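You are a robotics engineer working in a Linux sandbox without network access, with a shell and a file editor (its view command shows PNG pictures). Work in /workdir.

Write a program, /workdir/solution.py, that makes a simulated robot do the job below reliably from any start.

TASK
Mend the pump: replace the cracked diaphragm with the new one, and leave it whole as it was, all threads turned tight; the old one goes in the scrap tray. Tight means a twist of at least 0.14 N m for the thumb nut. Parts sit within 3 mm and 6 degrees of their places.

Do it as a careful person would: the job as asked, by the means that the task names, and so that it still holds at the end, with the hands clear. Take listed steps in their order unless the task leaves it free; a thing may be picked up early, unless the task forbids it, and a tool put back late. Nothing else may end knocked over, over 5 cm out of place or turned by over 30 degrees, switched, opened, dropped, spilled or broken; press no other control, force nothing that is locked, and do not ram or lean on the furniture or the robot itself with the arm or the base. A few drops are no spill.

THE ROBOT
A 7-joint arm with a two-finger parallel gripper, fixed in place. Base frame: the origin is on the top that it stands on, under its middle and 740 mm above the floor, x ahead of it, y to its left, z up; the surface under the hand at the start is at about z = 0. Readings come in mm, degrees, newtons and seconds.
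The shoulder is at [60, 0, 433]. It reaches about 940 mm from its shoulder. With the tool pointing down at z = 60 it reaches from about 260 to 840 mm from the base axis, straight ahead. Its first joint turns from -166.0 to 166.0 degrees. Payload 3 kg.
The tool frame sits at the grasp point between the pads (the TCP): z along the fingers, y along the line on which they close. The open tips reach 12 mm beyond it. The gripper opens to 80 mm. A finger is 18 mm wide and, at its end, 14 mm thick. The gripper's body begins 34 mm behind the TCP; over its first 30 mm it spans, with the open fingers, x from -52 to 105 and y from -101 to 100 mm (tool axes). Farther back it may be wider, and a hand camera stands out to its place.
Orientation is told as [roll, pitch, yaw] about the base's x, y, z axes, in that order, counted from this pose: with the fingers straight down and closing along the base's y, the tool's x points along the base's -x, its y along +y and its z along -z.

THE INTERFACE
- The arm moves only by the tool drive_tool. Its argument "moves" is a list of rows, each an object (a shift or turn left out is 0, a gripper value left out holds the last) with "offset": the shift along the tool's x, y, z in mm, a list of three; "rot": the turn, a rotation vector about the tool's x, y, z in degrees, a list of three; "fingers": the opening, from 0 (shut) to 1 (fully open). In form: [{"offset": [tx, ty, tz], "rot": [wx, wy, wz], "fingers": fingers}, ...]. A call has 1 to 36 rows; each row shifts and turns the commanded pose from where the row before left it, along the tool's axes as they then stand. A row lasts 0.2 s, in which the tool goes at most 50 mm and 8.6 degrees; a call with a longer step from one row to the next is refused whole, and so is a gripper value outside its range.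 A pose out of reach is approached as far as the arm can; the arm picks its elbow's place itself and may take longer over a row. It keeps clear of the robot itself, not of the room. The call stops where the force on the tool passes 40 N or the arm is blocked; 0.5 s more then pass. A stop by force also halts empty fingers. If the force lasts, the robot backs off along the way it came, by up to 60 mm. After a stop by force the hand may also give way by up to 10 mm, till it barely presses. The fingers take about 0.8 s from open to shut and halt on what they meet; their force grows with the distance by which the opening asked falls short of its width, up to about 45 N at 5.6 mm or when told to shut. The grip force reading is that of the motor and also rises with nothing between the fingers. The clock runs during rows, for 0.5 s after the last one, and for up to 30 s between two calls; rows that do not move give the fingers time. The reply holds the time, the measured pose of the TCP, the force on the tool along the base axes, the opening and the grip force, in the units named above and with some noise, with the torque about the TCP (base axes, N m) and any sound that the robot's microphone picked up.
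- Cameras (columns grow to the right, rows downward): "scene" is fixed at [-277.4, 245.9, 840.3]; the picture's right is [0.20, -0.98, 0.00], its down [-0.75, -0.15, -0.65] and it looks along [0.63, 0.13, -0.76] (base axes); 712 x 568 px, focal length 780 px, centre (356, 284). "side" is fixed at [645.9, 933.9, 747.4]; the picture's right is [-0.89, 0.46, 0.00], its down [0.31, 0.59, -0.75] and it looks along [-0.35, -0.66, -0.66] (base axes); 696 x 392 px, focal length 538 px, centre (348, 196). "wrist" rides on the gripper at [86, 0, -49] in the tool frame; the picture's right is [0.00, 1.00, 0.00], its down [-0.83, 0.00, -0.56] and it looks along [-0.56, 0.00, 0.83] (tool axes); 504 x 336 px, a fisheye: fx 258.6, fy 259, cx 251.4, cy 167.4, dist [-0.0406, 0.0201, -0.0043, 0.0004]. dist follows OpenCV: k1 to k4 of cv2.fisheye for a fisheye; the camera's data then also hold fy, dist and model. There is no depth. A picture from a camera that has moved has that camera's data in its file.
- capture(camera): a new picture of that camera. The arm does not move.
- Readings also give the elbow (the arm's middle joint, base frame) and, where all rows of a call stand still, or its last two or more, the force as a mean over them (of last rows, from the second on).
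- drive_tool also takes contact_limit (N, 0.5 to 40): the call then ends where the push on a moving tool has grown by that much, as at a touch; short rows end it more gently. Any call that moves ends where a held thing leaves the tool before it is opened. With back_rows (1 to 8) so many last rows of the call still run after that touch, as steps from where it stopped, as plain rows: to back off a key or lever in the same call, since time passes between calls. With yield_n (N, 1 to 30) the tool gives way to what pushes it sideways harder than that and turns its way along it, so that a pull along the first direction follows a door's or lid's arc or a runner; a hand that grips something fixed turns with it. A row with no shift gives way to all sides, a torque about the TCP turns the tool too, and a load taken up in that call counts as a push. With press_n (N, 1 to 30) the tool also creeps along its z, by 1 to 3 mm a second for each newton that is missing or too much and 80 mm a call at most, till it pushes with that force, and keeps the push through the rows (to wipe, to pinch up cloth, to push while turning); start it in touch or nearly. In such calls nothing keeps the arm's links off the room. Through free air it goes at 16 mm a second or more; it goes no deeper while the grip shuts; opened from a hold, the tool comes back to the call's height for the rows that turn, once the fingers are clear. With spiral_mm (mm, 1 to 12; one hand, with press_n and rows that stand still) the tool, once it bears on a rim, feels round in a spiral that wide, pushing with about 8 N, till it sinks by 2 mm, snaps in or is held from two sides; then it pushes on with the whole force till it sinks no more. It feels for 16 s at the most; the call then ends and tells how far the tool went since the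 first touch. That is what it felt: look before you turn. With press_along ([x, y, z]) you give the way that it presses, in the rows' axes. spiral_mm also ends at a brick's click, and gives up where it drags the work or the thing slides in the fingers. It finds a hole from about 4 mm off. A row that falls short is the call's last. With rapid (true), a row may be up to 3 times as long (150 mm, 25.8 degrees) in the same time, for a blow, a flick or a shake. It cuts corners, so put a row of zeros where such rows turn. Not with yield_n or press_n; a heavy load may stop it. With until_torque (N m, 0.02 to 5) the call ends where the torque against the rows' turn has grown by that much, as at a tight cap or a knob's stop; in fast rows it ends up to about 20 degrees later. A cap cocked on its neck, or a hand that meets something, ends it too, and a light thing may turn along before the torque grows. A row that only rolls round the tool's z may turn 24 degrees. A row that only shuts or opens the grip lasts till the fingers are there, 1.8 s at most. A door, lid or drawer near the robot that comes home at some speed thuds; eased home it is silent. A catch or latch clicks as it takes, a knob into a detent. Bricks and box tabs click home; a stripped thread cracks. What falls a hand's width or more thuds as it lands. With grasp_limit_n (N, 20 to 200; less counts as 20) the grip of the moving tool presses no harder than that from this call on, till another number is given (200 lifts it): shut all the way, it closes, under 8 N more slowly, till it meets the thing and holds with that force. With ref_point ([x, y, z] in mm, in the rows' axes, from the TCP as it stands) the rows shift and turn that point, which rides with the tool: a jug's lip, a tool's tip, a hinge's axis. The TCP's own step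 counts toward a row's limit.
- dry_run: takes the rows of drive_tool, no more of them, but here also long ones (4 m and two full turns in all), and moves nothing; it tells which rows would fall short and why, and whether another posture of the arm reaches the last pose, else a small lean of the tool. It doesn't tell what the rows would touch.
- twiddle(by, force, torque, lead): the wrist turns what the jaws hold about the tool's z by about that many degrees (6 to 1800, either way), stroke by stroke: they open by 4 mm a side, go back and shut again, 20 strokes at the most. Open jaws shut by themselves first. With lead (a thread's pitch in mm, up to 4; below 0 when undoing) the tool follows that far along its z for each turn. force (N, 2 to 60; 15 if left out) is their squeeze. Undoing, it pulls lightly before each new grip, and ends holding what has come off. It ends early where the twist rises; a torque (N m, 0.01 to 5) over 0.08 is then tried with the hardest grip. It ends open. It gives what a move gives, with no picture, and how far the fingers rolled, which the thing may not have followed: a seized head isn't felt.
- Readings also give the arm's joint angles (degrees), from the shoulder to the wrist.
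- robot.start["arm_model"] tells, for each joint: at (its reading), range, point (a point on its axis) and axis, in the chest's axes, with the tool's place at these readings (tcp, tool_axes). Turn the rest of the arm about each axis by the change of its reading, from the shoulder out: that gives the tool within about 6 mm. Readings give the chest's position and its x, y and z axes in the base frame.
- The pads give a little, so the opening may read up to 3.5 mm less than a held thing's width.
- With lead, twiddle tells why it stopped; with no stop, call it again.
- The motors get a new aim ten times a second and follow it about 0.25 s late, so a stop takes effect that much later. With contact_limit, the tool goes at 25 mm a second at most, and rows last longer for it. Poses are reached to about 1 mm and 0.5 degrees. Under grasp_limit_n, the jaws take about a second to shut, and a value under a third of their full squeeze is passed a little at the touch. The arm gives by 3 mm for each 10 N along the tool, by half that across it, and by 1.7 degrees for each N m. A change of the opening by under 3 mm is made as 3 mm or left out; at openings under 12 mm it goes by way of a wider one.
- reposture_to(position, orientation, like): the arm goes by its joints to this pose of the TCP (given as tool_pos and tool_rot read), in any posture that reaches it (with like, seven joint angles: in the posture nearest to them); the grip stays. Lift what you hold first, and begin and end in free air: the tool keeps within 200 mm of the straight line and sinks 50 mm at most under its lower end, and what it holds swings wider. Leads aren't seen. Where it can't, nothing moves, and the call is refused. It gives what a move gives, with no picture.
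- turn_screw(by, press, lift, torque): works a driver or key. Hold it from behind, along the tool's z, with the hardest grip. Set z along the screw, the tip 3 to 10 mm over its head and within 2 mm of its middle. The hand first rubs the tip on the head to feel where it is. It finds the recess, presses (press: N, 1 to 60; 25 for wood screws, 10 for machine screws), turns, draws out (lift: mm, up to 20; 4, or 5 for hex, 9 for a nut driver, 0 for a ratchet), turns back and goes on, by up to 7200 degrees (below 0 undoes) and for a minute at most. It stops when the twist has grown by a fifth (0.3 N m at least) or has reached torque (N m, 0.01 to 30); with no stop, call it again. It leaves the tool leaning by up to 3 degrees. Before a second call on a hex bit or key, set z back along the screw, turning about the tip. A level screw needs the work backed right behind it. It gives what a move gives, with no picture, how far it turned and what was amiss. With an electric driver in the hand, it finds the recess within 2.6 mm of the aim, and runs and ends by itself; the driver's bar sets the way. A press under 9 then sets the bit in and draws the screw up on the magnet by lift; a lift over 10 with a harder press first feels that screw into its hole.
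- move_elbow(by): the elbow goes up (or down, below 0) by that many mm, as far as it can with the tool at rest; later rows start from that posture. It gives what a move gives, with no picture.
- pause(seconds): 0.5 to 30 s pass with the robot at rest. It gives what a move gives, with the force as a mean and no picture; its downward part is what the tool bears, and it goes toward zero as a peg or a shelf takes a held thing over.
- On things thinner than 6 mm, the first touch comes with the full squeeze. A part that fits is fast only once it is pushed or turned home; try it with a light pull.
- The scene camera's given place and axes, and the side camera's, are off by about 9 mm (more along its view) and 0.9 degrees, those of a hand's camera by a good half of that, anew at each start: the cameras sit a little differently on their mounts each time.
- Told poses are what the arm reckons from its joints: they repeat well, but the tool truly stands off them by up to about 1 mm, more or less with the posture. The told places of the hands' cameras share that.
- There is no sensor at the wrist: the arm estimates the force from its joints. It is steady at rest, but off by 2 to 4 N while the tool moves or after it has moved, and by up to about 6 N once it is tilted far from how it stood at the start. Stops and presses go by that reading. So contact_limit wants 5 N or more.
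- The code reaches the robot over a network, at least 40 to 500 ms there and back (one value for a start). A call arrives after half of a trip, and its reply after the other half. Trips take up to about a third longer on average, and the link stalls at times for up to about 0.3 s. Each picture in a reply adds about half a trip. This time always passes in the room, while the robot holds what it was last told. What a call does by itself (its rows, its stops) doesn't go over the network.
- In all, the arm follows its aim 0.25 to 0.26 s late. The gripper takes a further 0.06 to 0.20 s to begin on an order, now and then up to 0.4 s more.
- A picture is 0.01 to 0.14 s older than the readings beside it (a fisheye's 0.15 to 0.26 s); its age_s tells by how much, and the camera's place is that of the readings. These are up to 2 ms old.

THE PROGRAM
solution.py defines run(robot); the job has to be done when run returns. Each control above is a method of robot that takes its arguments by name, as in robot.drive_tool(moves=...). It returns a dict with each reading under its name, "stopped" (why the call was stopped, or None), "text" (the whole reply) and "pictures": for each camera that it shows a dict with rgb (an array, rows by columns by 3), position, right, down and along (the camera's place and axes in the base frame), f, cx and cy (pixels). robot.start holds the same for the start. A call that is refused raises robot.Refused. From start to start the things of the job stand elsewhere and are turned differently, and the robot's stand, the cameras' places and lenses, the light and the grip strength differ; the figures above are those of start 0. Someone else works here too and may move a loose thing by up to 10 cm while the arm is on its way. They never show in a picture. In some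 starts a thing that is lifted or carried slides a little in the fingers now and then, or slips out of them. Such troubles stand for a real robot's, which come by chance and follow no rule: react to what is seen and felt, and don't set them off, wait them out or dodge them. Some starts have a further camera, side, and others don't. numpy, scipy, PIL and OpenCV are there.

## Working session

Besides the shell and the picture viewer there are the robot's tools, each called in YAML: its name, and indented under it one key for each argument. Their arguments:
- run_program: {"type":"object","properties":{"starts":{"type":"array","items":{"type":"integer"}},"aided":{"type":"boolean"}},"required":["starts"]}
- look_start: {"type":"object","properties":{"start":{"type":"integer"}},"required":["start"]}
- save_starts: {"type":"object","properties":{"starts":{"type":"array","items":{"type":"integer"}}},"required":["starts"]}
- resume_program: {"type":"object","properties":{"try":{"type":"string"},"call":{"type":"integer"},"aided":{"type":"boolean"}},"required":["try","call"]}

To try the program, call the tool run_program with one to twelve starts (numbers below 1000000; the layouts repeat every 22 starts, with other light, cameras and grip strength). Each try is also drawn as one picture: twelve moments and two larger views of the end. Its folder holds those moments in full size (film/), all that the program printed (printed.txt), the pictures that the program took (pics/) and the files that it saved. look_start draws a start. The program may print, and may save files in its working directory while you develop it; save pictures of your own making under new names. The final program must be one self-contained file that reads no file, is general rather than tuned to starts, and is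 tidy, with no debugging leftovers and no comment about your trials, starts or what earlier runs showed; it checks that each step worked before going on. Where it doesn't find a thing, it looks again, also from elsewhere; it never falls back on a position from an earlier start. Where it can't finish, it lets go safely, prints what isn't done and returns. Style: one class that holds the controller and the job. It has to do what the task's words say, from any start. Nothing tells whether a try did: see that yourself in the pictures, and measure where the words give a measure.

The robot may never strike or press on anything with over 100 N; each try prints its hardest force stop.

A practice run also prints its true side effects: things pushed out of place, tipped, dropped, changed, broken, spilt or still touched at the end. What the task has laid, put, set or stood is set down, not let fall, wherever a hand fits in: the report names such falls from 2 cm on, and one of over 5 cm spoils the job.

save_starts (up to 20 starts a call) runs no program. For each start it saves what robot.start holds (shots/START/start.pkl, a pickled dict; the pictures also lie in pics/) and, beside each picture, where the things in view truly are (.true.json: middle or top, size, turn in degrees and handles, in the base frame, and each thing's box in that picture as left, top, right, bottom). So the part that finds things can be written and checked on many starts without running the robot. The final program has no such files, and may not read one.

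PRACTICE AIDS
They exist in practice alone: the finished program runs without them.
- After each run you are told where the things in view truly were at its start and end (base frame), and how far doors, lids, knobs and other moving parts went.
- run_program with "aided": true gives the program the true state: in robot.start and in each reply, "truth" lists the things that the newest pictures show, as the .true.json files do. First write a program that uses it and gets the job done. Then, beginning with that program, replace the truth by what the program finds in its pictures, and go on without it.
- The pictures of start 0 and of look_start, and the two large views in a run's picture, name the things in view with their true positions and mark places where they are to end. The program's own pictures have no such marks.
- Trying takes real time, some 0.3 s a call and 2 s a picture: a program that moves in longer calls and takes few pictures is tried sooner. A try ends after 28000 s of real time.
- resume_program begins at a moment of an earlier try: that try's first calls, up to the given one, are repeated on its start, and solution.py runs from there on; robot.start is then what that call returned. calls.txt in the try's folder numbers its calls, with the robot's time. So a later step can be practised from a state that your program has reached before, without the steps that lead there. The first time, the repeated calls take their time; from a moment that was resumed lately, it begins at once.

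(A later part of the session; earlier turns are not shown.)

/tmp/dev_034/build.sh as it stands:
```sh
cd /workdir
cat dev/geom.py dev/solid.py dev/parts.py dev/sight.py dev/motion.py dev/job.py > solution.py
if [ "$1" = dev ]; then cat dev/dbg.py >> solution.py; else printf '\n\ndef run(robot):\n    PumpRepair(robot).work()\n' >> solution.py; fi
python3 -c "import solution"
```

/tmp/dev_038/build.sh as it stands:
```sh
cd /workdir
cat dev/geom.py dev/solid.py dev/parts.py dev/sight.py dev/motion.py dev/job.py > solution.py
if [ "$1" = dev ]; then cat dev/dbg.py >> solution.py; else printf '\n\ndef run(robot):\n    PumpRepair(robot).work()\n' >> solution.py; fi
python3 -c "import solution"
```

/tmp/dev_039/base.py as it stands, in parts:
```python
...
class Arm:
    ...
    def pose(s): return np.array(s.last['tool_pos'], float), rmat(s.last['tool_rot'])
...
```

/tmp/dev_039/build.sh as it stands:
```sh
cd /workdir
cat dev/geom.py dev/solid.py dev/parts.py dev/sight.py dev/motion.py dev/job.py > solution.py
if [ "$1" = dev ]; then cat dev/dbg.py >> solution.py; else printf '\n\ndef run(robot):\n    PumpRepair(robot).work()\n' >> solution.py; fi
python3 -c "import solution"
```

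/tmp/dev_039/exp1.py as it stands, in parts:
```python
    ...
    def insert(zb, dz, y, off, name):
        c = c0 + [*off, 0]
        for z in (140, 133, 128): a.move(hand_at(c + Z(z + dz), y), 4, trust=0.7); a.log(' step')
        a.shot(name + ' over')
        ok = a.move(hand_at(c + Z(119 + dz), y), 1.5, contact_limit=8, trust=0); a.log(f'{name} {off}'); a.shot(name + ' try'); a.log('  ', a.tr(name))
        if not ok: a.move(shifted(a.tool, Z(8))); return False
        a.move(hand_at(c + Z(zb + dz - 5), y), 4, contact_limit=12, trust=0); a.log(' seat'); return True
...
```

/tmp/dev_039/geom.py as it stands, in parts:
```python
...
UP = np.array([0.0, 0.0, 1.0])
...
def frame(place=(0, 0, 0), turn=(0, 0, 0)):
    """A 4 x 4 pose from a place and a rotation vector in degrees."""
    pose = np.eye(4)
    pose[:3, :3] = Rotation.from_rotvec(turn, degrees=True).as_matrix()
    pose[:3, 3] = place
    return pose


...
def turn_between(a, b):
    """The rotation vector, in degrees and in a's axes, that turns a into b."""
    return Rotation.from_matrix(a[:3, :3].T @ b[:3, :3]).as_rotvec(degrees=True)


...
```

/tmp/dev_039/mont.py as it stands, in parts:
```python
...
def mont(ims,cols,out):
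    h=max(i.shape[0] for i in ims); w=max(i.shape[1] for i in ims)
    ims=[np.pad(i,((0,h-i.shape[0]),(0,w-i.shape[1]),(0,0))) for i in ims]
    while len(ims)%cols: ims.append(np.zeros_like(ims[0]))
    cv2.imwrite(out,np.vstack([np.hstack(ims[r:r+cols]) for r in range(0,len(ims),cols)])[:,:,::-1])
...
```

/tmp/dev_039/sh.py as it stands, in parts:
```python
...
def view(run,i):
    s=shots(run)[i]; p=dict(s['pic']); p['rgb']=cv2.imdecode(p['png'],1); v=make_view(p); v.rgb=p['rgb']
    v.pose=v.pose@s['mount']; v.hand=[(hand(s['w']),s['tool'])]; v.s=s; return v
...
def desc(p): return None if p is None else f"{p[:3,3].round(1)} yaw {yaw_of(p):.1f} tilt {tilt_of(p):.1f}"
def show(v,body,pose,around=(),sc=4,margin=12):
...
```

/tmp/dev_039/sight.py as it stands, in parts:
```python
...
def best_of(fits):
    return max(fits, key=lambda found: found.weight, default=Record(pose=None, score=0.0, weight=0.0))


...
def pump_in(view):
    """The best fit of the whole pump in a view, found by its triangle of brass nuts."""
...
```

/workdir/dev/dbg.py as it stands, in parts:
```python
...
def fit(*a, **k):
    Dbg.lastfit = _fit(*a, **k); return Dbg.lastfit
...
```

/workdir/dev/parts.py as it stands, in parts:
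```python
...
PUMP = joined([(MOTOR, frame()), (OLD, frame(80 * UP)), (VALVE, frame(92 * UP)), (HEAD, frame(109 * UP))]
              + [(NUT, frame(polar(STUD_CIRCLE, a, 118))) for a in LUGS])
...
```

```bash
cd /workdir; for r in runs/055*; do echo "== $r"; grep -vE "^[0-9]+ +(survey|unhook|withdraw)$" $r/log.txt | sed 's/  */ /g' | cut -c1-190 | head -30; done; head -30 runs/055_start880328/calls.txt
```

```text
== runs/055_start30
24 recognise= #0 new 0.75(404.2,363.2,0.0 y79.1 t0.0) 
24 recognise= #1 new 0.00 
24 recognise= #2 new 0.80(404.7,363.0,0.0 y78.6 t0.0) 
24 recognise= #0 scrap 0.67(150.2,200.3,0.0 y47.0 t0.0) 
24 recognise= #1 scrap 0.00 
24 recognise= #2 scrap 0.76(151.6,198.2,0.0 y48.5 t0.0) 
24 survey= (329.5,449.5,0.0 y-134.9 t0.0) mount [ 2.1 2.8 10.4]
35 q [76.5, 27.6, -19.0, 132.2, 22.3, 23.1, 47.2]
== runs/055_start31
21 recognise= #0 new 0.75(261.6,-71.2,0.0 y-259.5 t0.0) 
21 recognise= #1 new 0.00 
21 recognise= #2 new 0.76(260.1,-70.7,0.0 y-260.3 t0.0) 
21 recognise= #0 scrap 0.69(803.9,68.4,-0.0 y4.5 t0.0) 
21 recognise= #1 scrap 0.65(803.8,65.3,0.0 y2.6 t0.0) 
21 recognise= #2 scrap 0.00 
21 survey= (500.3,14.6,0.0 y0.2 t0.0) mount [-5.8 -4.2 1.4]
32 q [32.2, 20.5, -20.3, 145.7, 24.7, 16.5, 45.3]
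== runs/055_start880130
90 recognise= #0 new 0.79(11.8,336.8,0.0 y13.3 t0.0) 
90 recognise= #1 new 0.77(12.2,335.9,0.0 y13.4 t0.0) 
90 recognise= #2 new 0.76(12.1,337.6,0.0 y13.2 t0.0) 
90 recognise= #0 scrap 0.68(31.9,802.7,0.0 y-267.1 t0.0) 
90 recognise= #1 scrap 0.69(33.0,802.0,0.0 y-265.5 t0.0) 
90 recognise= #2 scrap 0.00 
90 survey= (84.4,499.3,0.0 y89.9 t0.0) mount [-1. 3.8 -7. ]
103 q [124.9, 28.3, -28.8, 134.3, 33.9, 24.3, 39.0]
== runs/055_start880262
20 recognise= #0 new 0.81(13.7,337.4,0.0 y13.2 t0.0) 
20 recognise= #1 new 0.77(12.6,336.0,0.0 y12.9 t0.0) 
20 recognise= #2 new 0.76(12.4,338.0,0.0 y12.8 t0.0) 
20 recognise= #0 scrap 0.66(34.7,803.9,0.0 y-267.0 t0.0) 
20 recognise= #1 scrap 0.68(35.5,801.0,0.0 y-265.9 t0.0) 
20 recognise= #2 scrap 0.00 
20 survey= (84.8,500.0,0.0 y89.9 t0.0) mount [ 7.1 1.1 -4.3]
30 q [114.1, 25.9, -19.2, 135.0, 22.6, 22.1, 46.9]
== runs/055_start880306
0 unwind
10 ! [-216.9, 341.8, 386.0] 51 w 80.0 q 110 119 SHORT
17 unwind
38 recognise= #0 new 0.81(13.5,338.9,0.0 y13.5 t0.0) 
38 recognise= #1 new 0.80(14.0,338.3,0.0 y13.2 t0.0) 
38 recognise= #2 new 0.76(14.2,341.4,0.0 y13.3 t0.0) 
38 recognise= #0 scrap 0.61(33.1,805.2,0.0 y-266.7 t0.0) 
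38 recognise= #1 scrap 0.76(33.5,804.4,0.0 y-266.5 t0.0) 
38 recognise= #2 scrap 0.00 
38 survey= (86.1,499.8,0.0 y-269.9 t0.0) mount [ 5.3 6.5 -9.1]
49 q [124.9, 28.5, -28.8, 134.2, 34.1, 24.2, 38.8]
== runs/055_start880328
145 LEANT [406.8, 196.4, 354.9] the forearm leant on something, up to 27 N
145 ! [406.8, 196.4, 354.9] -45 w 79.9 q -56 100 row 13: the arm was blocked; the commanded pose is now the m
147 LEANT [407.2, 196.1, 352.8] the forearm leant on something, up to 82 N
147 ! [407.2, 196.1, 352.8] -26 w 79.9 q -57 82 row 3: the arm was blocked (forearm on something outside); t
149 LEANT [407.0, 196.1, 351.9] the forearm leant on something, up to 34 N
149 ! [407.0, 196.1, 351.9] -11 w 79.9 q -57 67 row 2: the arm was blocked (forearm on something outside); t
== runs/055_start880394
21 recognise= #0 new 0.78(14.5,338.0,0.0 y13.0 t0.0) 
21 recognise= #1 new 0.76(13.6,337.8,0.0 y13.3 t0.0) 
21 recognise= #2 new 0.76(14.2,337.9,0.0 y13.6 t0.0) 
21 recognise= #0 scrap 0.69(32.0,804.4,0.0 y-266.3 t0.0) 
21 recognise= #1 scrap 0.62(37.0,804.2,0.0 y-267.6 t0.0) 
21 recognise= #2 scrap 0.00 
21 survey= (85.4,500.6,0.0 y90.0 t0.0) mount [-1.5 -3.7 0.3]
32 q [103.6, 24.6, -10.1, 135.8, 12.7, 20.2, 53.9]
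== runs/055_start880438
0 unwind
11 ! [-160.1, 377.0, 377.2] 14 w 80.1 q 138 119 SHORT
30 recognise= #0 new 0.77(11.6,339.7,0.0 y12.6 t0.0) 
30 recognise= #1 new 0.75(11.0,338.5,0.0 y12.8 t0.0) 
30 recognise= #2 new 0.76(12.3,339.8,0.0 y13.6 t0.0) 
30 recognise= #0 scrap 0.70(32.9,805.8,0.0 y-266.8 t0.0) 
30 recognise= #1 scrap 0.64(37.2,805.5,0.0 y-267.8 t0.0) 
30 recognise= #2 scrap 0.00 
30 survey= (84.5,500.4,0.0 y89.8 t0.0) mount [-3.1 -1.4 0.7]
41 q [33.9, 41.7, 52.3, 130.9, -60.2, 37.3, 103.5]
== runs/055_start880460
0 unwind
11 ! [-166.5, 365.5, 380.8] 23 w 80.0 q 127 119 SHORT
17 unwind
36 recognise= #0 new 0.82(14.1,337.8,0.0 y13.5 t0.0) 
36 recognise= #1 new 0.77(13.5,337.2,0.0 y13.2 t0.0) 
36 recognise= #2 new 0.76(13.6,337.9,0.0 y13.6 t0.0) 
36 recognise= #0 scrap 0.61(33.4,804.2,0.0 y-266.6 t0.0) 
36 recognise= #1 scrap 0.66(37.3,803.8,0.0 y-267.5 t0.0) 
36 recognise= #2 scrap 0.00 
36 survey= (84.9,499.9,0.0 y-269.9 t0.0) mount [ 5.7 4.1 -1.2]
47 q [119.8, 27.1, -24.2, 134.6, 29.0, 23.0, 42.5]
== runs/055_start880526
83 recognise= #0 new 0.83(14.4,337.9,-0.0 y14.1 t0.0) 
83 recognise= #1 new 0.82(14.0,337.4,0.0 y12.9 t0.0) 
83 recognise= #2 new 0.76(13.7,338.7,0.0 y13.3 t0.0) 
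83 recognise= #0 scrap 0.50(35.1,803.8,0.0 y-266.8 t0.0) 
83 recognise= #1 scrap 0.65(38.8,802.8,0.0 y-267.5 t0.0) 
83 recognise= #2 scrap 0.00 
83 survey= (85.8,500.1,0.0 y89.9 t0.0) mount [6. 1.3 7.8]
94 q [123.9, 28.1, -28.0, 134.3, 33.5, 23.9, 39.0]
== runs/055_start880636
20 recognise= #0 new 0.81(13.5,338.5,0.0 y13.5 t0.0) 
20 recognise= #1 new 0.79(13.1,338.1,0.0 y13.4 t0.0) 
20 recognise= #2 new 0.76(13.3,338.5,0.0 y13.6 t0.0) 
20 recognise= #0 scrap 0.61(33.1,804.6,0.0 y-266.7 t0.0) 
20 recognise= #1 scrap 0.75(32.5,804.1,-0.0 y-265.8 t0.0) 
20 recognise= #2 scrap 0.00 
20 survey= (84.5,500.8,0.0 y-269.9 t0.0) mount [ 3.9 -0.3 -5.4]
30 q [119.7, 27.2, -24.1, 134.6, 28.5, 23.0, 42.4]
== runs/055_start880658
19 recognise= #0 new 0.80(15.1,338.0,0.0 y13.4 t0.0) 
19 recognise= #1 new 0.77(15.1,337.7,0.0 y13.4 t0.0) 
19 recognise= #2 new 0.76(15.2,338.6,0.0 y14.0 t0.0) 
19 recognise= #0 scrap 0.70(33.3,804.4,0.0 y-266.5 t0.0) 
19 recognise= #1 scrap 0.63(36.8,804.2,0.0 y-266.5 t0.0) 
19 recognise= #2 scrap 0.00 
19 survey= (86.5,500.6,0.0 y-269.9 t0.0) mount [-5.8 -2.9 -7.9]
30 q [123.6, 28.1, -27.9, 134.2, 33.0, 24.1, 39.4]
1 3.7 s drive_tool
2 3.8 s capture
3 5.7 s drive_tool
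4 5.8 s capture
5 7.6 s drive_tool
6 7.7 s capture
7 11.6 s drive_tool
8 11.7 s capture
9 15.6 s drive_tool
10 15.7 s capture
11 19.5 s drive_tool
12 19.6 s capture
13 21.9 s capture
14 22.1 s capture
15 22.3 s capture
16 25.9 s drive_tool
17 26.0 s capture
18 28.1 s drive_tool
19 28.2 s capture
20 30.1 s drive_tool
21 30.2 s capture
22 33.7 s drive_tool
23 33.8 s capture
24 37.7 s drive_tool
25 37.8 s capture
26 41.6 s drive_tool
27 41.7 s capture
28 45.7 s drive_tool
29 45.8 s capture
30 47.7 s drive_tool
```

View /workdir/runs/055_start880328/film.png

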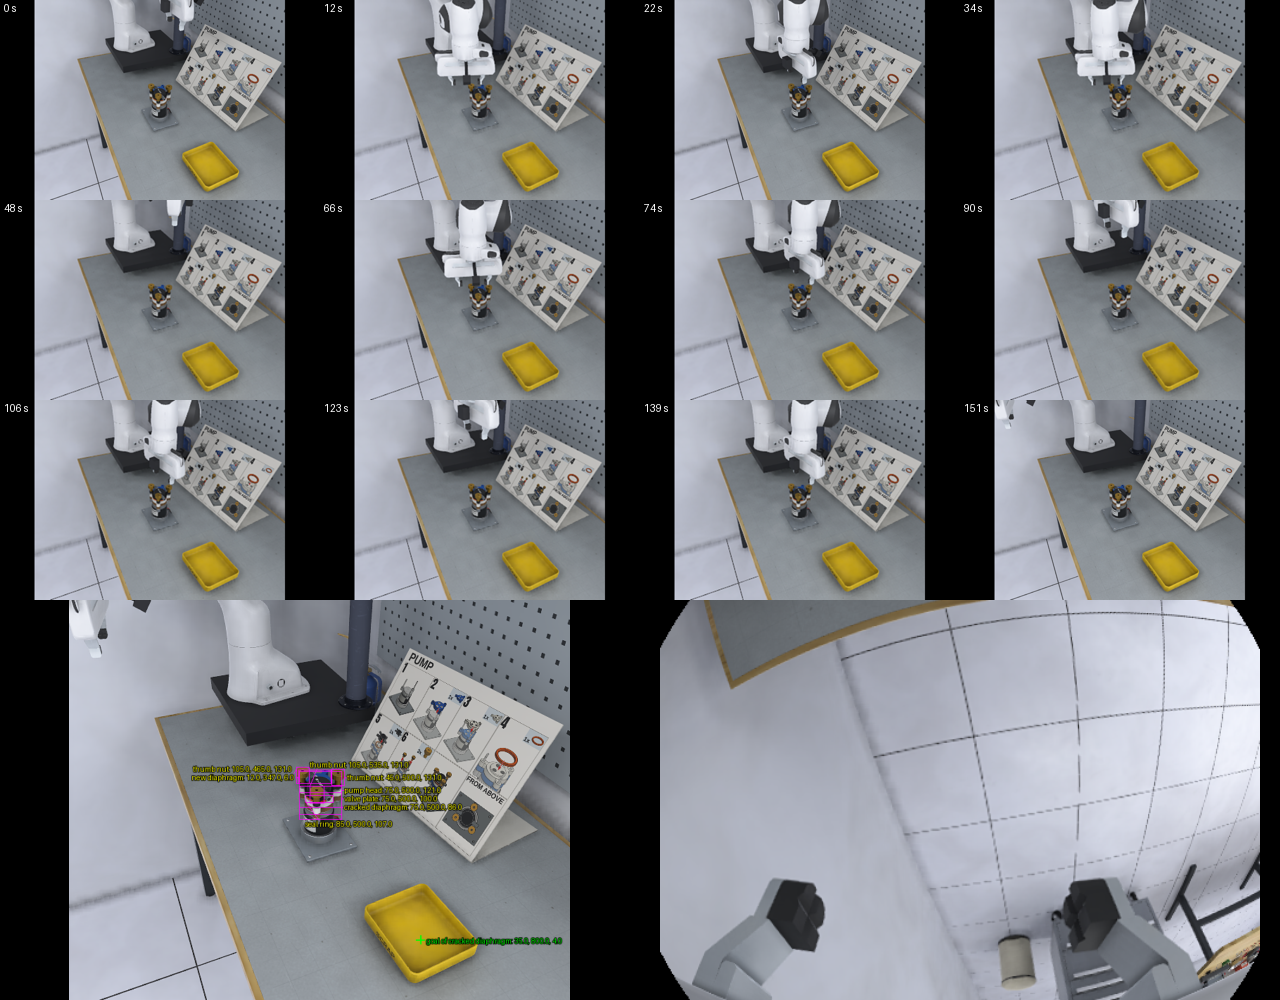

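```bash
cd /workdir; sh dev/build.sh dev; cat > /tmp/t87.py <<'E'
import sys; sys.path.insert(0,'/workdir/dev')
from sh import *
run='055_start880328'
high=[view(run,i) for i in range(3)]; near=[view(run,i) for i in range(3,6)]
for v in high+near:
    f=pump_in(v); print(round(f.score,2),desc(f.pose))
rough=best_of(map(pump_in,high))
fs=[fit(high+near,PUMP,rough.pose@frame(turn=t*UP),reaches=(8,5,3,2),roam=16,mount_freedom=(6,6,10,1,1,1)) for t in (0,120,240)]
for f in fs: print(f.score,desc(f.pose),f.mount[:3,3],turn_between(np.eye(4),f.mount))
f=max(fs,key=lambda f:f.score); ims=[]
for v in high+near:
    v.pose=v.pose@f.mount; im=show(v,PUMP,f.pose,(),4); ims.append(cv2.resize(im,(600,int(600*im.shape[0]/im.shape[1]))))
    print(fit([v],PUMP,f.pose,(),(0.5,)*6,(2,)).score)
H=max(i.shape[0] for i in ims); ims=[np.pad(i,((0,H-i.shape[0]),(0,0),(0,0))) for i in ims]
mont(ims,3,'/workdir/v/m.png')
E
python3 /tmp/t87.py
```

```text
0.8 [ 76.4 487.9   0. ] yaw -269.8 tilt 0.0
0.81 [100.8 498.8   0. ] yaw -269.8 tilt 0.0
0.83 [ 79.3 513.8   0. ] yaw -269.8 tilt 0.0
0.59 [ 80.6 510.5   0. ] yaw -269.7 tilt 0.0
0.44 [ 96.4 496.4  -0. ] yaw -269.7 tilt 0.0
0.54 [ 76.8 491.3   0. ] yaw -269.3 tilt 0.0
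0.31614349257452057 [ 94.9 499.4   0. ] yaw 87.4 tilt 0.0 [-0.44 -0.51  5.65] [-0.82 -0.27  3.24]
0.28983889148816727 [ 92.  502.1   0. ] yaw -148.5 tilt 0.0 [-2.01  5.27  8.34] [-0.02  1.34 -0.46]
0.27782203124957694 [ 94.2 496.9   0. ] yaw -33.0 tilt 0.0 [ 1.95 -1.87  4.84] [-0.87 -0.43  3.57]
0.23091815143334699
0.8256554135298959
0.12721356847662504
0.07095006058586364
0.8041016068862044
0.1314841554641426
```

View /workdir/v/m.png

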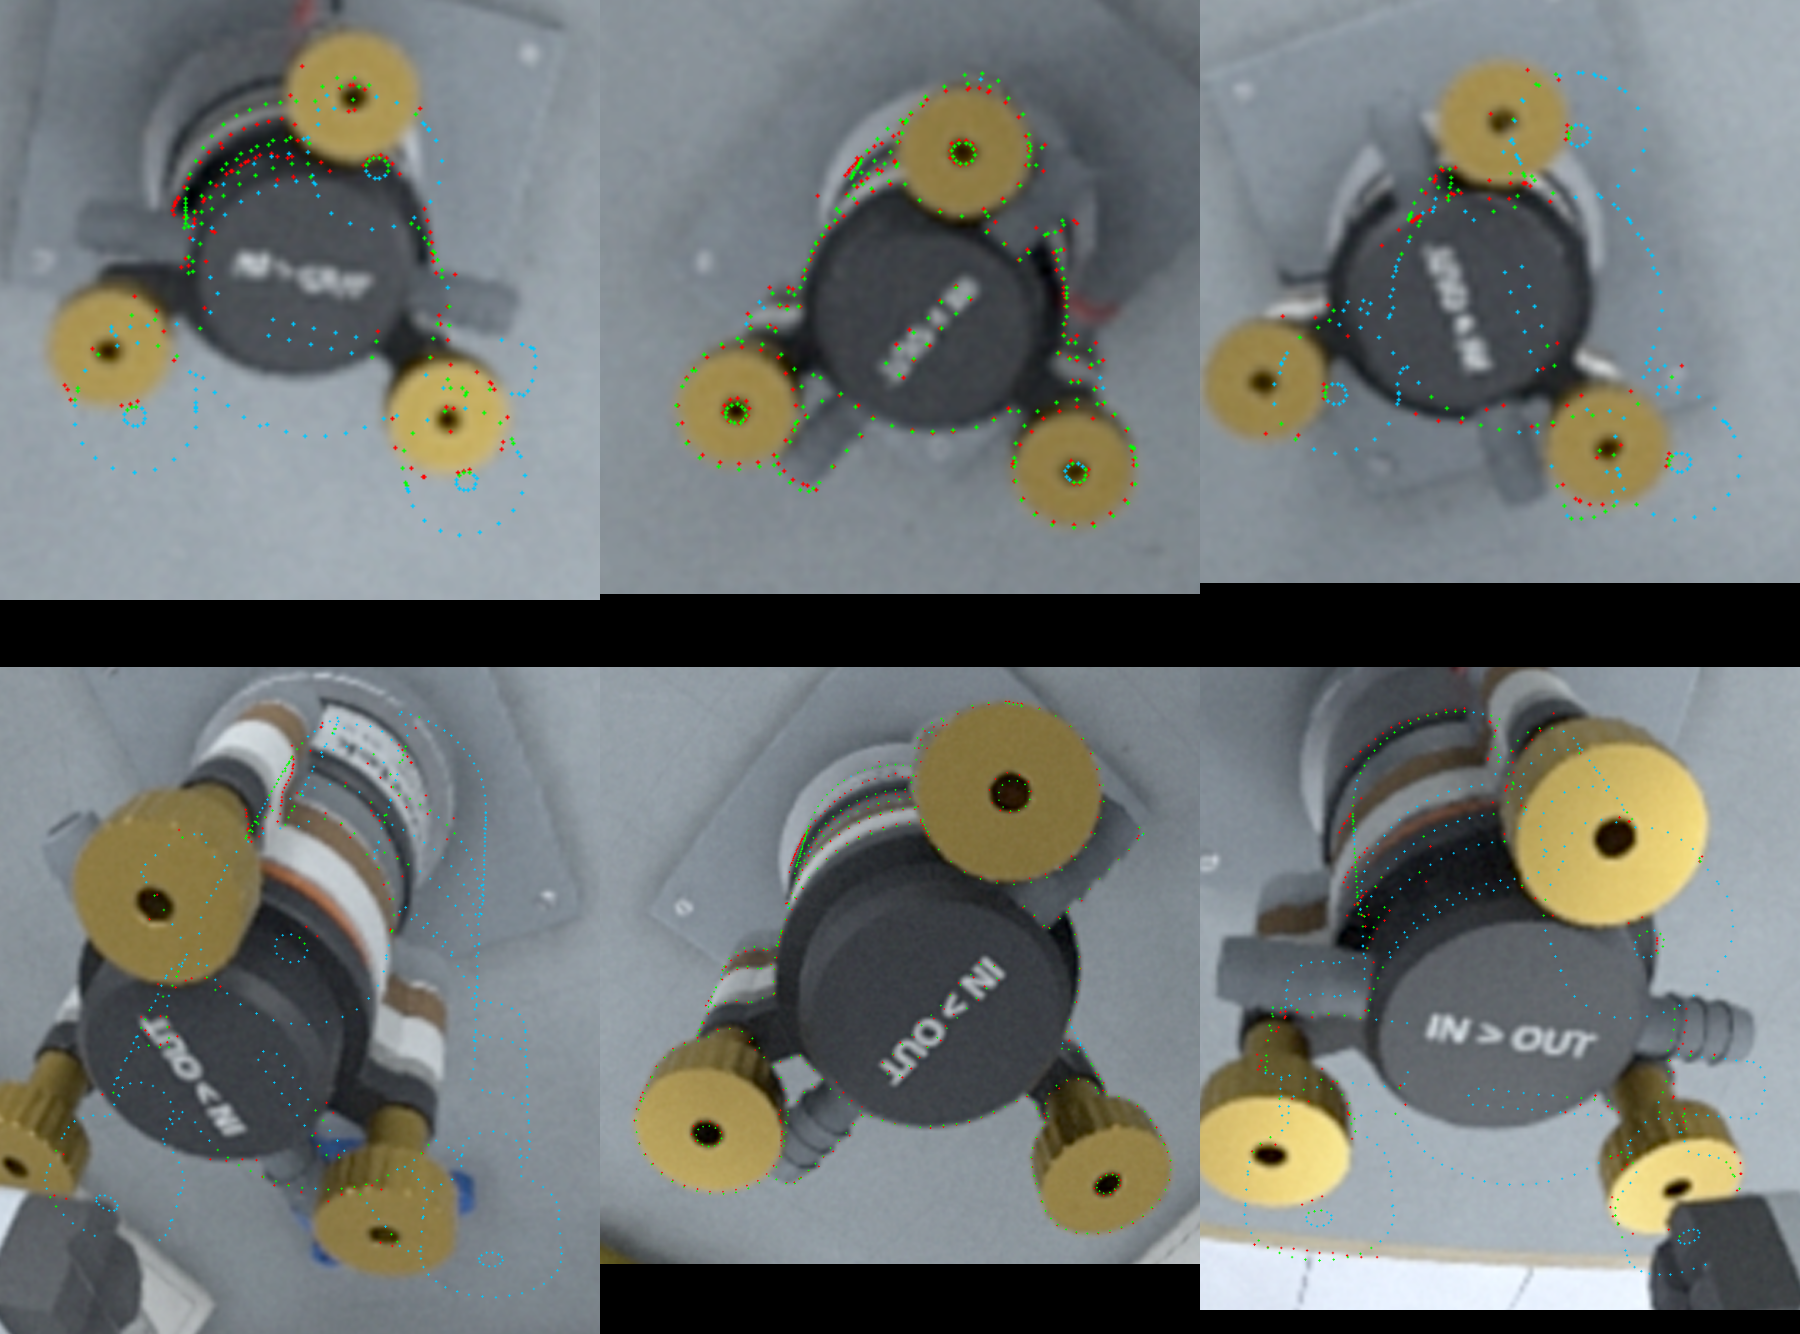

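```bash
cd /workdir; ls dev; wc -l dev/*.py; cat dev/build.sh; cat /tmp/t87.py; cat dev/sh.py
```

```text
aid.py
arm0.py
base.py
brief.py
build.sh
dbg.py
exp1.py
exp2.py
exp3.py
expA.py
geom.py
job.py
mont.py
motion.py
odd.py
parts.py
res.py
sh.py
sight.py
solid.py
tools.py
vt.py
    69 dev/aid.py
    63 dev/arm0.py
    53 dev/base.py
    13 dev/brief.py
    89 dev/dbg.py
    43 dev/exp1.py
    64 dev/exp2.py
    28 dev/exp3.py
    12 dev/expA.py
   171 dev/geom.py
   964 dev/job.py
    17 dev/mont.py
    94 dev/motion.py
     8 dev/odd.py
    78 dev/parts.py
    20 dev/res.py
    41 dev/sh.py
   289 dev/sight.py
   134 dev/solid.py
    28 dev/tools.py
    45 dev/vt.py
  2323 total
cd /workdir
cat dev/geom.py dev/solid.py dev/parts.py dev/sight.py dev/motion.py dev/job.py > solution.py
if [ "$1" = dev ]; then cat dev/dbg.py >> solution.py; else printf '\n\ndef run(robot):\n    PumpRepair(robot).work()\n' >> solution.py; fi
python3 -c "import solution"
import sys; sys.path.insert(0,'/workdir/dev')
from sh import *
run='055_start880328'
high=[view(run,i) for i in range(3)]; near=[view(run,i) for i in range(3,6)]
for v in high+near:
    f=pump_in(v); print(round(f.score,2),desc(f.pose))
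rough=best_of(map(pump_in,high))
fs=[fit(high+near,PUMP,rough.pose@frame(turn=t*UP),reaches=(8,5,3,2),roam=16,mount_freedom=(6,6,10,1,1,1)) for t in (0,120,240)]
for f in fs: print(f.score,desc(f.pose),f.mount[:3,3],turn_between(np.eye(4),f.mount))
f=max(fs,key=lambda f:f.score); ims=[]
for v in high+near:
    v.pose=v.pose@f.mount; im=show(v,PUMP,f.pose,(),4); ims.append(cv2.resize(im,(600,int(600*im.shape[0]/im.shape[1]))))
    print(fit([v],PUMP,f.pose,(),(0.5,)*6,(2,)).score)
H=max(i.shape[0] for i in ims); ims=[np.pad(i,((0,H-i.shape[0]),(0,0),(0,0))) for i in ims]
mont(ims,3,'/workdir/v/m.png')
"""offline access to dbg shots: view(run,i), job(run,i)"""
import sys,pickle,cv2,numpy as np
sys.path.insert(0,'/workdir'); sys.path.insert(0,'/workdir/dev')
import solution as S
from solution import *
from mont import mont
from tools import load
np.set_printoptions(precision=2,suppress=True,linewidth=160)
_c={}
def shots(run):
    if run not in _c: _c[run]=pickle.load(open(f'/workdir/runs/{run}/shots.pkl','rb'))
    return _c[run]
def view(run,i):
    s=shots(run)[i]; p=dict(s['pic']); p['rgb']=cv2.imdecode(p['png'],1); v=make_view(p); v.rgb=p['rgb']
    v.pose=v.pose@s['mount']; v.hand=[(hand(s['w']),s['tool'])]; v.s=s; return v
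class R:
    Refused=KeyError
    def dry_run(s,moves): return dict(text='ok')
def job(run,i):
    s=shots(run)[i]; r=R(); r.start=load(0)[0]; j=S.PumpRepair(r); j.pump=s['pump']; j.mount=s['mount']; j.tool=j.aim=s['tool']; j.width=s['w']
    for t,p in zip(j.things if 'names' in s else [t for t in j.things if t is not j.ring],s['poses']): t.pose=p
    if s.get('bare'): j.valve.body=BARE_VALVE
    j.held=None if s['held'] is None else j.things[s['held']]; j.grip=s['grip']; j.look=lambda:view(run,i)
    j.ground,j.walls=s.get('limits') or (np.full(360,400.),np.full(360,1e3)); return j
def desc(p): return None if p is None else f"{p[:3,3].round(1)} yaw {yaw_of(p):.1f} tilt {tilt_of(p):.1f}"
def show(v,body,pose,around=(),sc=4,margin=12):
    im=cv2.resize((255*(v.rgb/255.)**.7).astype(np.uint8),None,fx=sc,fy=sc,interpolation=cv2.INTER_CUBIC)
    e=visible_edges(v,body,pose,around); f=lambda u:(int(round((u[0]+.5)*sc-.5)),int(round((u[1]+.5)*sc-.5)))
    if not len(e.pixel): return im[:10,:10]
    t,c=trace(v,e,3)
    for u,w,k in zip(e.pixel,t,c):
        if k>.3: cv2.circle(im,f(w),1,(255,0,0),-1)
        cv2.circle(im,f(u),1,(0,255,0) if k>.3 else (0,200,255),-1)
    a=np.maximum(e.pixel.min(0)-margin,0).astype(int)*sc; b=(e.pixel.max(0)+margin).astype(int)*sc
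    return im[a[1]:b[1],a[0]:b[0]].copy()
if __name__=='__main__':
    run=sys.argv[1]; sc=float(sys.argv[3]); crop=eval(sys.argv[5]) if len(sys.argv)>5 else None; ims=[]
    for i in eval(sys.argv[2]):
        v=view(run,i); im=v.rgb if not crop else v.rgb[crop[1]:crop[3],crop[0]:crop[2]]
        im=cv2.resize(im,None,fx=sc,fy=sc,interpolation=cv2.INTER_CUBIC); cv2.putText(im,f"{i} {v.s['tag']}",(5,20),0,0.6,(255,255,0),2); ims.append(im)
    mont(ims,int(sys.argv[4]),'/workdir/v/m.png')
```

```bash
cd /workdir; cat dev/sight.py
```

```text
# ---------------------------------------------------------------- finding solids in pictures

# How far a fit is likely to shift and turn a pose, along and about the base's axes.
ON_A_TOP = (30, 30, 0, 0, 0, 30)
LOOSE = (10, 10, 4, 6, 6, 10)
ADRIFT = (15, 15, 15, 20, 20, 20)
STAND_REACH, NO_LIMIT = 290.0, 1000.0


def blobs(view, paint, known=()):
    """The middle pixel and the width in pixels of each patch of a paint that known bodies do not account for."""
    colour = cv2.GaussianBlur(view.colour, (0, 0), 0.8)
    if paint == 'black':
        mask = (colour[..., 0] < -0.23) & (np.abs(colour[..., 1:]).max(2) < 0.12)
    elif paint == 'white':
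        bright = np.clip(128 + 250 * colour[..., 0], 0, 255).astype(np.uint8)
        mask = (bright > cv2.medianBlur(bright, 121) + 19.0) & (np.abs(colour[..., 1:]).max(2) < 0.12)
    else:
        hue, wanted = colour[..., 1:], np.array(COLOURS[paint][1:])
        strength = np.linalg.norm(hue, axis=2)
        mask = (strength > 0.6 * np.linalg.norm(wanted)) & (hue @ unit(wanted) > 0.975 * strength)
        mask &= (strength < 1.35 * np.linalg.norm(wanted)) & (colour[..., 0] > -0.6)
        if paint == 'brass':
            mask &= hue @ unit(wanted) > hue @ unit(np.array(COLOURS['yellow'][1:]))
    if known and mask.any():
        scene, explained = joined([*known, *view.hand]), np.zeros_like(mask)
        rays = sight_lines(view, np.argwhere(mask)[:, ::-1])
        far, piece, _ = cast(scene, view.pose[:3, 3], rays)
        hit = np.array(PAINTS)[scene.paint[piece]]
        printed = (hit == 'paper') & (view.pose[2, 3] + far * rays[:, 2] > 35)
        explained[mask] = (piece >= 0) & ((hit == paint) | (hit == 'hand') | printed)
        mask &= ~ndimage.binary_dilation(explained, iterations=3)
    mask = cv2.morphologyEx(mask.astype(np.uint8), cv2.MORPH_CLOSE, np.ones((3, 3), np.uint8))
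    _, _, stats, middles = cv2.connectedComponentsWithStats(mask)
    areas = stats[1:, cv2.CC_STAT_AREA]
    return [(middle, 2 * math.sqrt(area / math.pi)) for middle, area in zip(middles[1:], areas) if area >= 12]


def sized(view, place, pixels, across):
    """Tells whether a width in pixels is, at a place, within a range of mm."""
    return across[0] < pixels * np.linalg.norm(place - view.pose[:3, 3]) / view.focal[0] < across[1]


def patches(view, paint, z, across, known=()):
    """Where patches of a paint and of a size lie, if they are at a height."""
    places = [(on_plane(view, pixel, z), width) for pixel, width in blobs(view, paint, known)]
    return [place for place, width in places if sized(view, place, width, across)]


def crossings(views, paint, across, known):
    """The points where two views' lines of sight to patches of a paint and of a size meet."""
    eyes, found = [view.pose[:3, 3] for view in views], []
    for pair in itertools.product(*(blobs(view, paint, known) for view in views)):
        a, b = (sight_lines(view, pixel) for view, (pixel, _) in zip(views, pair))
        far = np.linalg.lstsq(np.stack([a, -b], 1), eyes[1] - eyes[0], rcond=None)[0]
        p, q = eyes[0] + far[0] * a, eyes[1] + far[1] * b
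        if (math.dist(p, q) < across[1] / 4 and -10 < p[2] < 175
                and all(sized(view, p, width, (0.7 * across[0], across[1])) for view, (_, width) in zip(views, pair))):
            found.append((p + q) / 2)
    return found


def best_shift(view, edges, reach):
    """The shift in pixels that lays the edges best on the picture, and how well."""
    if len(edges.pixel) < 12:
        return np.zeros(2), 0.0
    if not hasattr(view, 'slope'):
        view.slope = np.stack(np.gradient(cv2.GaussianBlur(view.colour, (0, 0), 1.6), axis=(1, 0)), 2)
    few = slice(None, None, len(edges.pixel) // 160 + 1)
    steps = np.arange(-reach, reach + 1, 2)
    shifts = np.stack(np.meshgrid(steps, steps), -1).reshape(-1, 2)
    at = np.clip(np.rint(edges.pixel[few]).astype(int)[:, None] + shifts, 0, np.array(view.colour.shape[1::-1]) - 1)
    wanted = edges.change[few] / (edges.change[few] ** 2).sum(1, keepdims=True)
    match = np.einsum('nsjk,nj,nk->ns', view.slope[at[..., 1], at[..., 0]], edges.normal[few], wanted, optimize=True)
    score = np.clip(match / 0.12, -0.5, 1).mean(0)
    return shifts[score.argmax()], score.max()


def halfway(view, pixels, normals):
    """Moves pixels on blurred edges along their normals to where the light is halfway between that of both sides."""
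    steps = np.arange(-2, 2.1, 0.5)
    light = sample(view.light, pixels[:, None] + steps[:, None] * normals[:, None])
    gain = light - light[:, :1]
    share = np.einsum('nsk,nk->ns', gain, gain[:, -1]) / np.maximum((gain[:, -1:] ** 2).sum(2), 1e-6)
    off = 2.25 - 0.5 * np.clip(share, -0.2, 1.2).sum(1)
    return pixels + np.clip(off, -1.5, 1.5)[:, None] * normals


def trace(view, edges, reach, shift=(0, 0)):
    """For each edge: the pixel along its normal where the picture shows its change of colour, and how clearly."""
    steps = np.arange(-reach - 3, reach + 3.1, 0.5)
    colours = sample(view.colour, (edges.pixel + shift)[:, None] + steps[:, None] * edges.normal[:, None])
    signal = np.einsum('nsk,nk->ns', colours, edges.change / (edges.change ** 2).sum(1, keepdims=True))
    rise = 6.0 * ndimage.gaussian_filter1d(signal, 1.6, axis=1, order=1, mode='nearest')
    peak = 6 + (np.sqrt(np.maximum(rise, 0)) * (1 - 0.3 * (steps / reach) ** 2))[:, 6:-6].argmax(1)
    before, at, after = (rise[np.arange(len(peak)), peak + k] for k in (-1, 0, 1))
    fine = np.clip(0.5 * (before - after) / np.minimum(before - 2 * at + after, -1e-6), -1, 1)
    pixels = edges.pixel + shift + (steps[peak] + 0.5 * fine)[:, None] * edges.normal
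    return halfway(view, pixels, edges.normal), np.clip(2.5 * at - 0.25, 0, 1)


def fit(views, body, pose, around=(), freedom=ON_A_TOP, reaches=(5, 3, 2), mount_freedom=(0,) * 6, roam=0):
    """Fits a body's pose, and on request the camera's mount, to the edges in views.

    The freedoms are the likely shifts and turns in mm and degrees. The score is the share of edges that are borne out;
    the weight also counts how many they are.
    """
    sigma = np.array([*freedom, *mount_freedom], float)
    free = np.flatnonzero(sigma)

    def unpack(values):
        x = np.zeros(12)
        x[free] = values
        moved = frame(turn=x[3:6]) @ pose
        moved[:3, 3] = pose[:3, 3] + x[:3]
        return moved, frame(x[6:9], x[9:])

    def gaps(values):
        moved, mount = unpack(values)
        return np.concatenate([((to_pixels(view, apply(inverse(view.pose @ mount) @ moved, edges.point)) - target)
                                * edges.normal).sum(1) for view, edges, target, _ in traces])

    values, score = np.zeros(len(free)), 0.0
    for reach in reaches:
        moved, mount = unpack(values)
        traces = []
        for view in views:
            edges = visible_edges(Record(**{**vars(view), 'pose': view.pose @ mount}), body, moved, around)
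            shift = best_shift(view, edges, roam)[0] if roam else (0, 0)
            traces.append((view, edges, *trace(view, edges, reach, shift)))
        clear, roam = np.concatenate([t[3] for t in traces]), 0
        if len(clear) < 15:
            return Record(pose=moved, mount=mount, score=0.0, weight=0.0)
        values = least_squares(lambda v: np.concatenate([clear * gaps(v), v / sigma[free]]), values, loss='cauchy',
                               f_scale=0.25 * reach, x_scale=sigma[free], max_nfev=12).x
        score = float(np.mean(clear * (np.abs(gaps(values)) < 1.5)))
    moved, mount = unpack(values)
    return Record(pose=moved, mount=mount, score=score, weight=max(0.0, score - 0.4) * len(clear))


def best_of(fits):
    return max(fits, key=lambda found: found.weight, default=Record(pose=None, score=0.0, weight=0.0))


def search(views, body, guesses, around=(), roam=14, freedom=ON_A_TOP):
    """The best fit of a body in one or two views, starting from rough guesses of its pose."""
    ranked = []
    for pose in guesses:
        merit, moves, place = 0.0, [], pose[:3, 3]
        for view in views:
            edges = visible_edges(view, body, pose, around)
            shift, score = best_shift(view, edges, roam)
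            merit += score * len(edges.pixel) ** 0.4
            if score > 0:
                moves.append(on_plane(view, project(view, place) + shift, place[2]) - place)
        if merit > 0.5:
            ranked.append((merit, shifted(pose, np.mean(moves, 0))))
    ranked.sort(key=lambda entry: -entry[0])
    return best_of(fit(views, body, pose, around, freedom, roam=6 * (len(views) - 1))
                   for _, pose in ranked[:4 * len(views)])


def pump_in(view):
    """The best fit of the whole pump in a view, found by its triangle of brass nuts."""
    guesses, side = [], STUD_CIRCLE * math.sqrt(3)
    for a, b in itertools.permutations(patches(view, 'brass', 139, (14, 48)), 2):
        if abs(np.linalg.norm(b - a) - side) < 12:
            middle = (a + b) / 2 + polar(STUD_CIRCLE / 2, bearing(b - a) + 90, -139)
            guesses += [level(middle, bearing(b - a) + turn) for turn in (0, 120, 240)]
    return search([view], PUMP, guesses, roam=8)


def bench_colours(view, points, around):
    """The colours at points of the bench, and which of the points the view shows."""
    eye = view.pose[:3, 3]
    flat = points.reshape(-1, 3)
    pixels = project(view, flat)
    shown = np.all((pixels > 2) & (pixels < 2 * view.centre - 2), axis=1)
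    shown &= np.linalg.norm((pixels - view.centre) / view.focal, axis=1) < 1.0
    shown[shown] = cast(joined([*around, *view.hand]), eye, unit(flat[shown] - eye))[1] < 0
    return sample(view.colour, pixels).reshape(points.shape), shown.reshape(points.shape[:-1])


def free_bench(views, centre, around):
    """For each degree round a centre: how far plain bench goes, and how far off something tall and unknown stands."""
    cell, extent = 4.0, 440.0
    steps = np.arange(-extent, extent + 1, cell)
    points = centre + np.stack([*np.meshgrid(steps, steps), np.zeros((len(steps),) * 2)], -1)
    seen, plain, coloured = (np.zeros(points.shape[:2], bool) for _ in range(3))
    for view in views:
        colour, shown = bench_colours(view, points, around)
        shown = ndimage.binary_erosion(shown, iterations=3)
        rough = np.linalg.norm(np.gradient(cv2.GaussianBlur(colour, (0, 0), 0.8), axis=(0, 1)), axis=(0, 3)) > 0.017
        hue = np.abs(colour[..., 1:]).max(2)
        seen |= shown
        plain |= shown & ~rough & (colour[..., 0] > -0.26) & (hue < 0.12)
        coloured |= shown & (hue > 0.14)
    for body, pose in around:
        shadow = 50 if body is TRAY else 28
        near = np.linalg.norm(points - pose[:3, 3] * [1, 1, 0], axis=2) < 150
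        seen[near] &= distances(joined([(body, pose)]), points[near] + UP) > shadow
    radii = np.arange(92.0, extent, cell / 2)
    rays = np.array([polar(1, a)[:2] for a in range(360)])[:, None] * radii[:, None]
    column, row = np.rint((rays + extent) / cell).astype(int).transpose(2, 0, 1)
    barred = (seen & ~plain)[row, column]
    first, each = np.where(barred.any(1), barred.argmax(1), len(radii) - 1), np.arange(360)
    low = ndimage.binary_dilation(coloured, iterations=5)[row, column][each, first] | ~barred.any(1)
    low |= np.linalg.norm(centre[:2] + rays[each, first], axis=1) < STAND_REACH
    limits = radii[first], np.where(low, NO_LIMIT, radii[first])
    return [ndimage.median_filter(limit, 9, mode='wrap') for limit in limits]


def margin(limits, centre, points):
    """How far within such limits round a centre each point lies."""
    x, y = np.moveaxis(points[..., :2] - centre[:2], -1, 0)
    return limits[np.rint(np.degrees(np.arctan2(y, x))).astype(int) % 360] - np.hypot(x, y)


def outline(limits, centre):
    """The points of the bench at such limits round a centre."""
    return centre + np.array([polar(limit, angle) for angle, limit in enumerate(limits)])


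def leaflet_in(views, pump, ground, around):
    """The best fit of the leaflet in views, starting from the line at which the free bench ends behind the pump."""
    x, y, _ = apply(inverse(pump), outline(ground, pump[:3, 3])).T
    behind = np.abs(x) < 0.6 * y
    slope, gap = siegelslopes(y[behind], x[behind])
    guesses = [pump @ level((middle, gap + slope * middle + back, 0), bearing((1, slope)) + turn)
               for middle, back, turn in itertools.product(range(-200, 201, 20), (2, 18), (-4, 0, 4))]

    def merit(pose):
        outlines = [(view, visible_edges(view, LEAFLET, pose, around)) for view in views]
        return sum(best_shift(view, edges, 6)[1] * len(edges.pixel) ** 0.4 for view, edges in outlines)

    return best_of(fit(views, LEAFLET, pose, around, reaches=(10, 6, 3, 2)) for pose in sorted(guesses, key=merit)[-4:])


def resting_poses(item, place):
    """The ways in which a thing may lie on the bench with its middle over a place."""
    return [rested(item.body, level(place, yaw) @ frame(turn=(tip, 0, 0)) @ frame(-item.height / 2 * UP), 0)
            for tip in item.lies for yaw in (range(0, 360, 20) if tip % 180 else np.arange(0, item.repeat, 10))]


def any_poses(item, middle):
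    """The ways in which a part may have lodged with its middle at a point."""
    turns = [(tip, 0, 0) for tip in item.lies if tip % 180 == 0]
    turns += [polar(tip, way) for tip in item.lodges for way in range(0, 360, 45)]
    return [frame(middle, turn) @ level(-item.height / 2 * UP, spin)
            for turn in turns for spin in np.arange(0, item.repeat, 24)]


def lodged(views, item, around):
    """Fits, in two views, of a part that lies on or against other things."""
    others = joined(around)
    for middle in crossings(views, item.paint, item.across, around)[:4]:
        if distances(others, middle[None])[0] < item.elbow_room:
            found = search(views, item.body, any_poses(item, middle), around, roam=10, freedom=ADRIFT)
            if found.score > 0 and distances(others, apply(found.pose, skeleton(item.body))).min() < 4:
                found.weight *= 0.8
                yield found


def squared(item, pose):
    """A found pose, freed of a slight tilt and counted in the way round that is nearest to the thing's last."""
    if tilt_of(pose) < 4:
        pose = level(pose[:3, 3], yaw_of(pose))
    if item.pose is None:
        return pose
    return pose @ frame(turn=item.repeat * round(wrap(yaw_of(item.pose) - yaw_of(pose)) / item.repeat) * UP)


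def face_up(item):
    """The thing's pose, or if it lies upside down the frame that has its z out of the other face."""
    return item.pose if tilt_of(item.pose) < 90 else item.pose @ frame(item.height * UP, (0, 180, 0))


def correction(item, pose, seen):
    """The shift and the turn about the vertical that bring a thing's pose to where it is seen."""
    if item.body is not NUT:
        spin = wrap(yaw_of(seen) - yaw_of(pose))
    else:
        spin = wrap(bearing(seen[:3, 2]) - bearing(pose[:3, 2])) if 30 < tilt_of(pose) < 150 else 0.0
    before, after = (apply(p, (NUT_HEAD if item.body is NUT else item.height / 2) * UP) for p in (pose, seen))
    if abs(after[2] - before[2]) < 1.5:
        after[2] = before[2]
    return level(after, spin) @ frame(-before)
```

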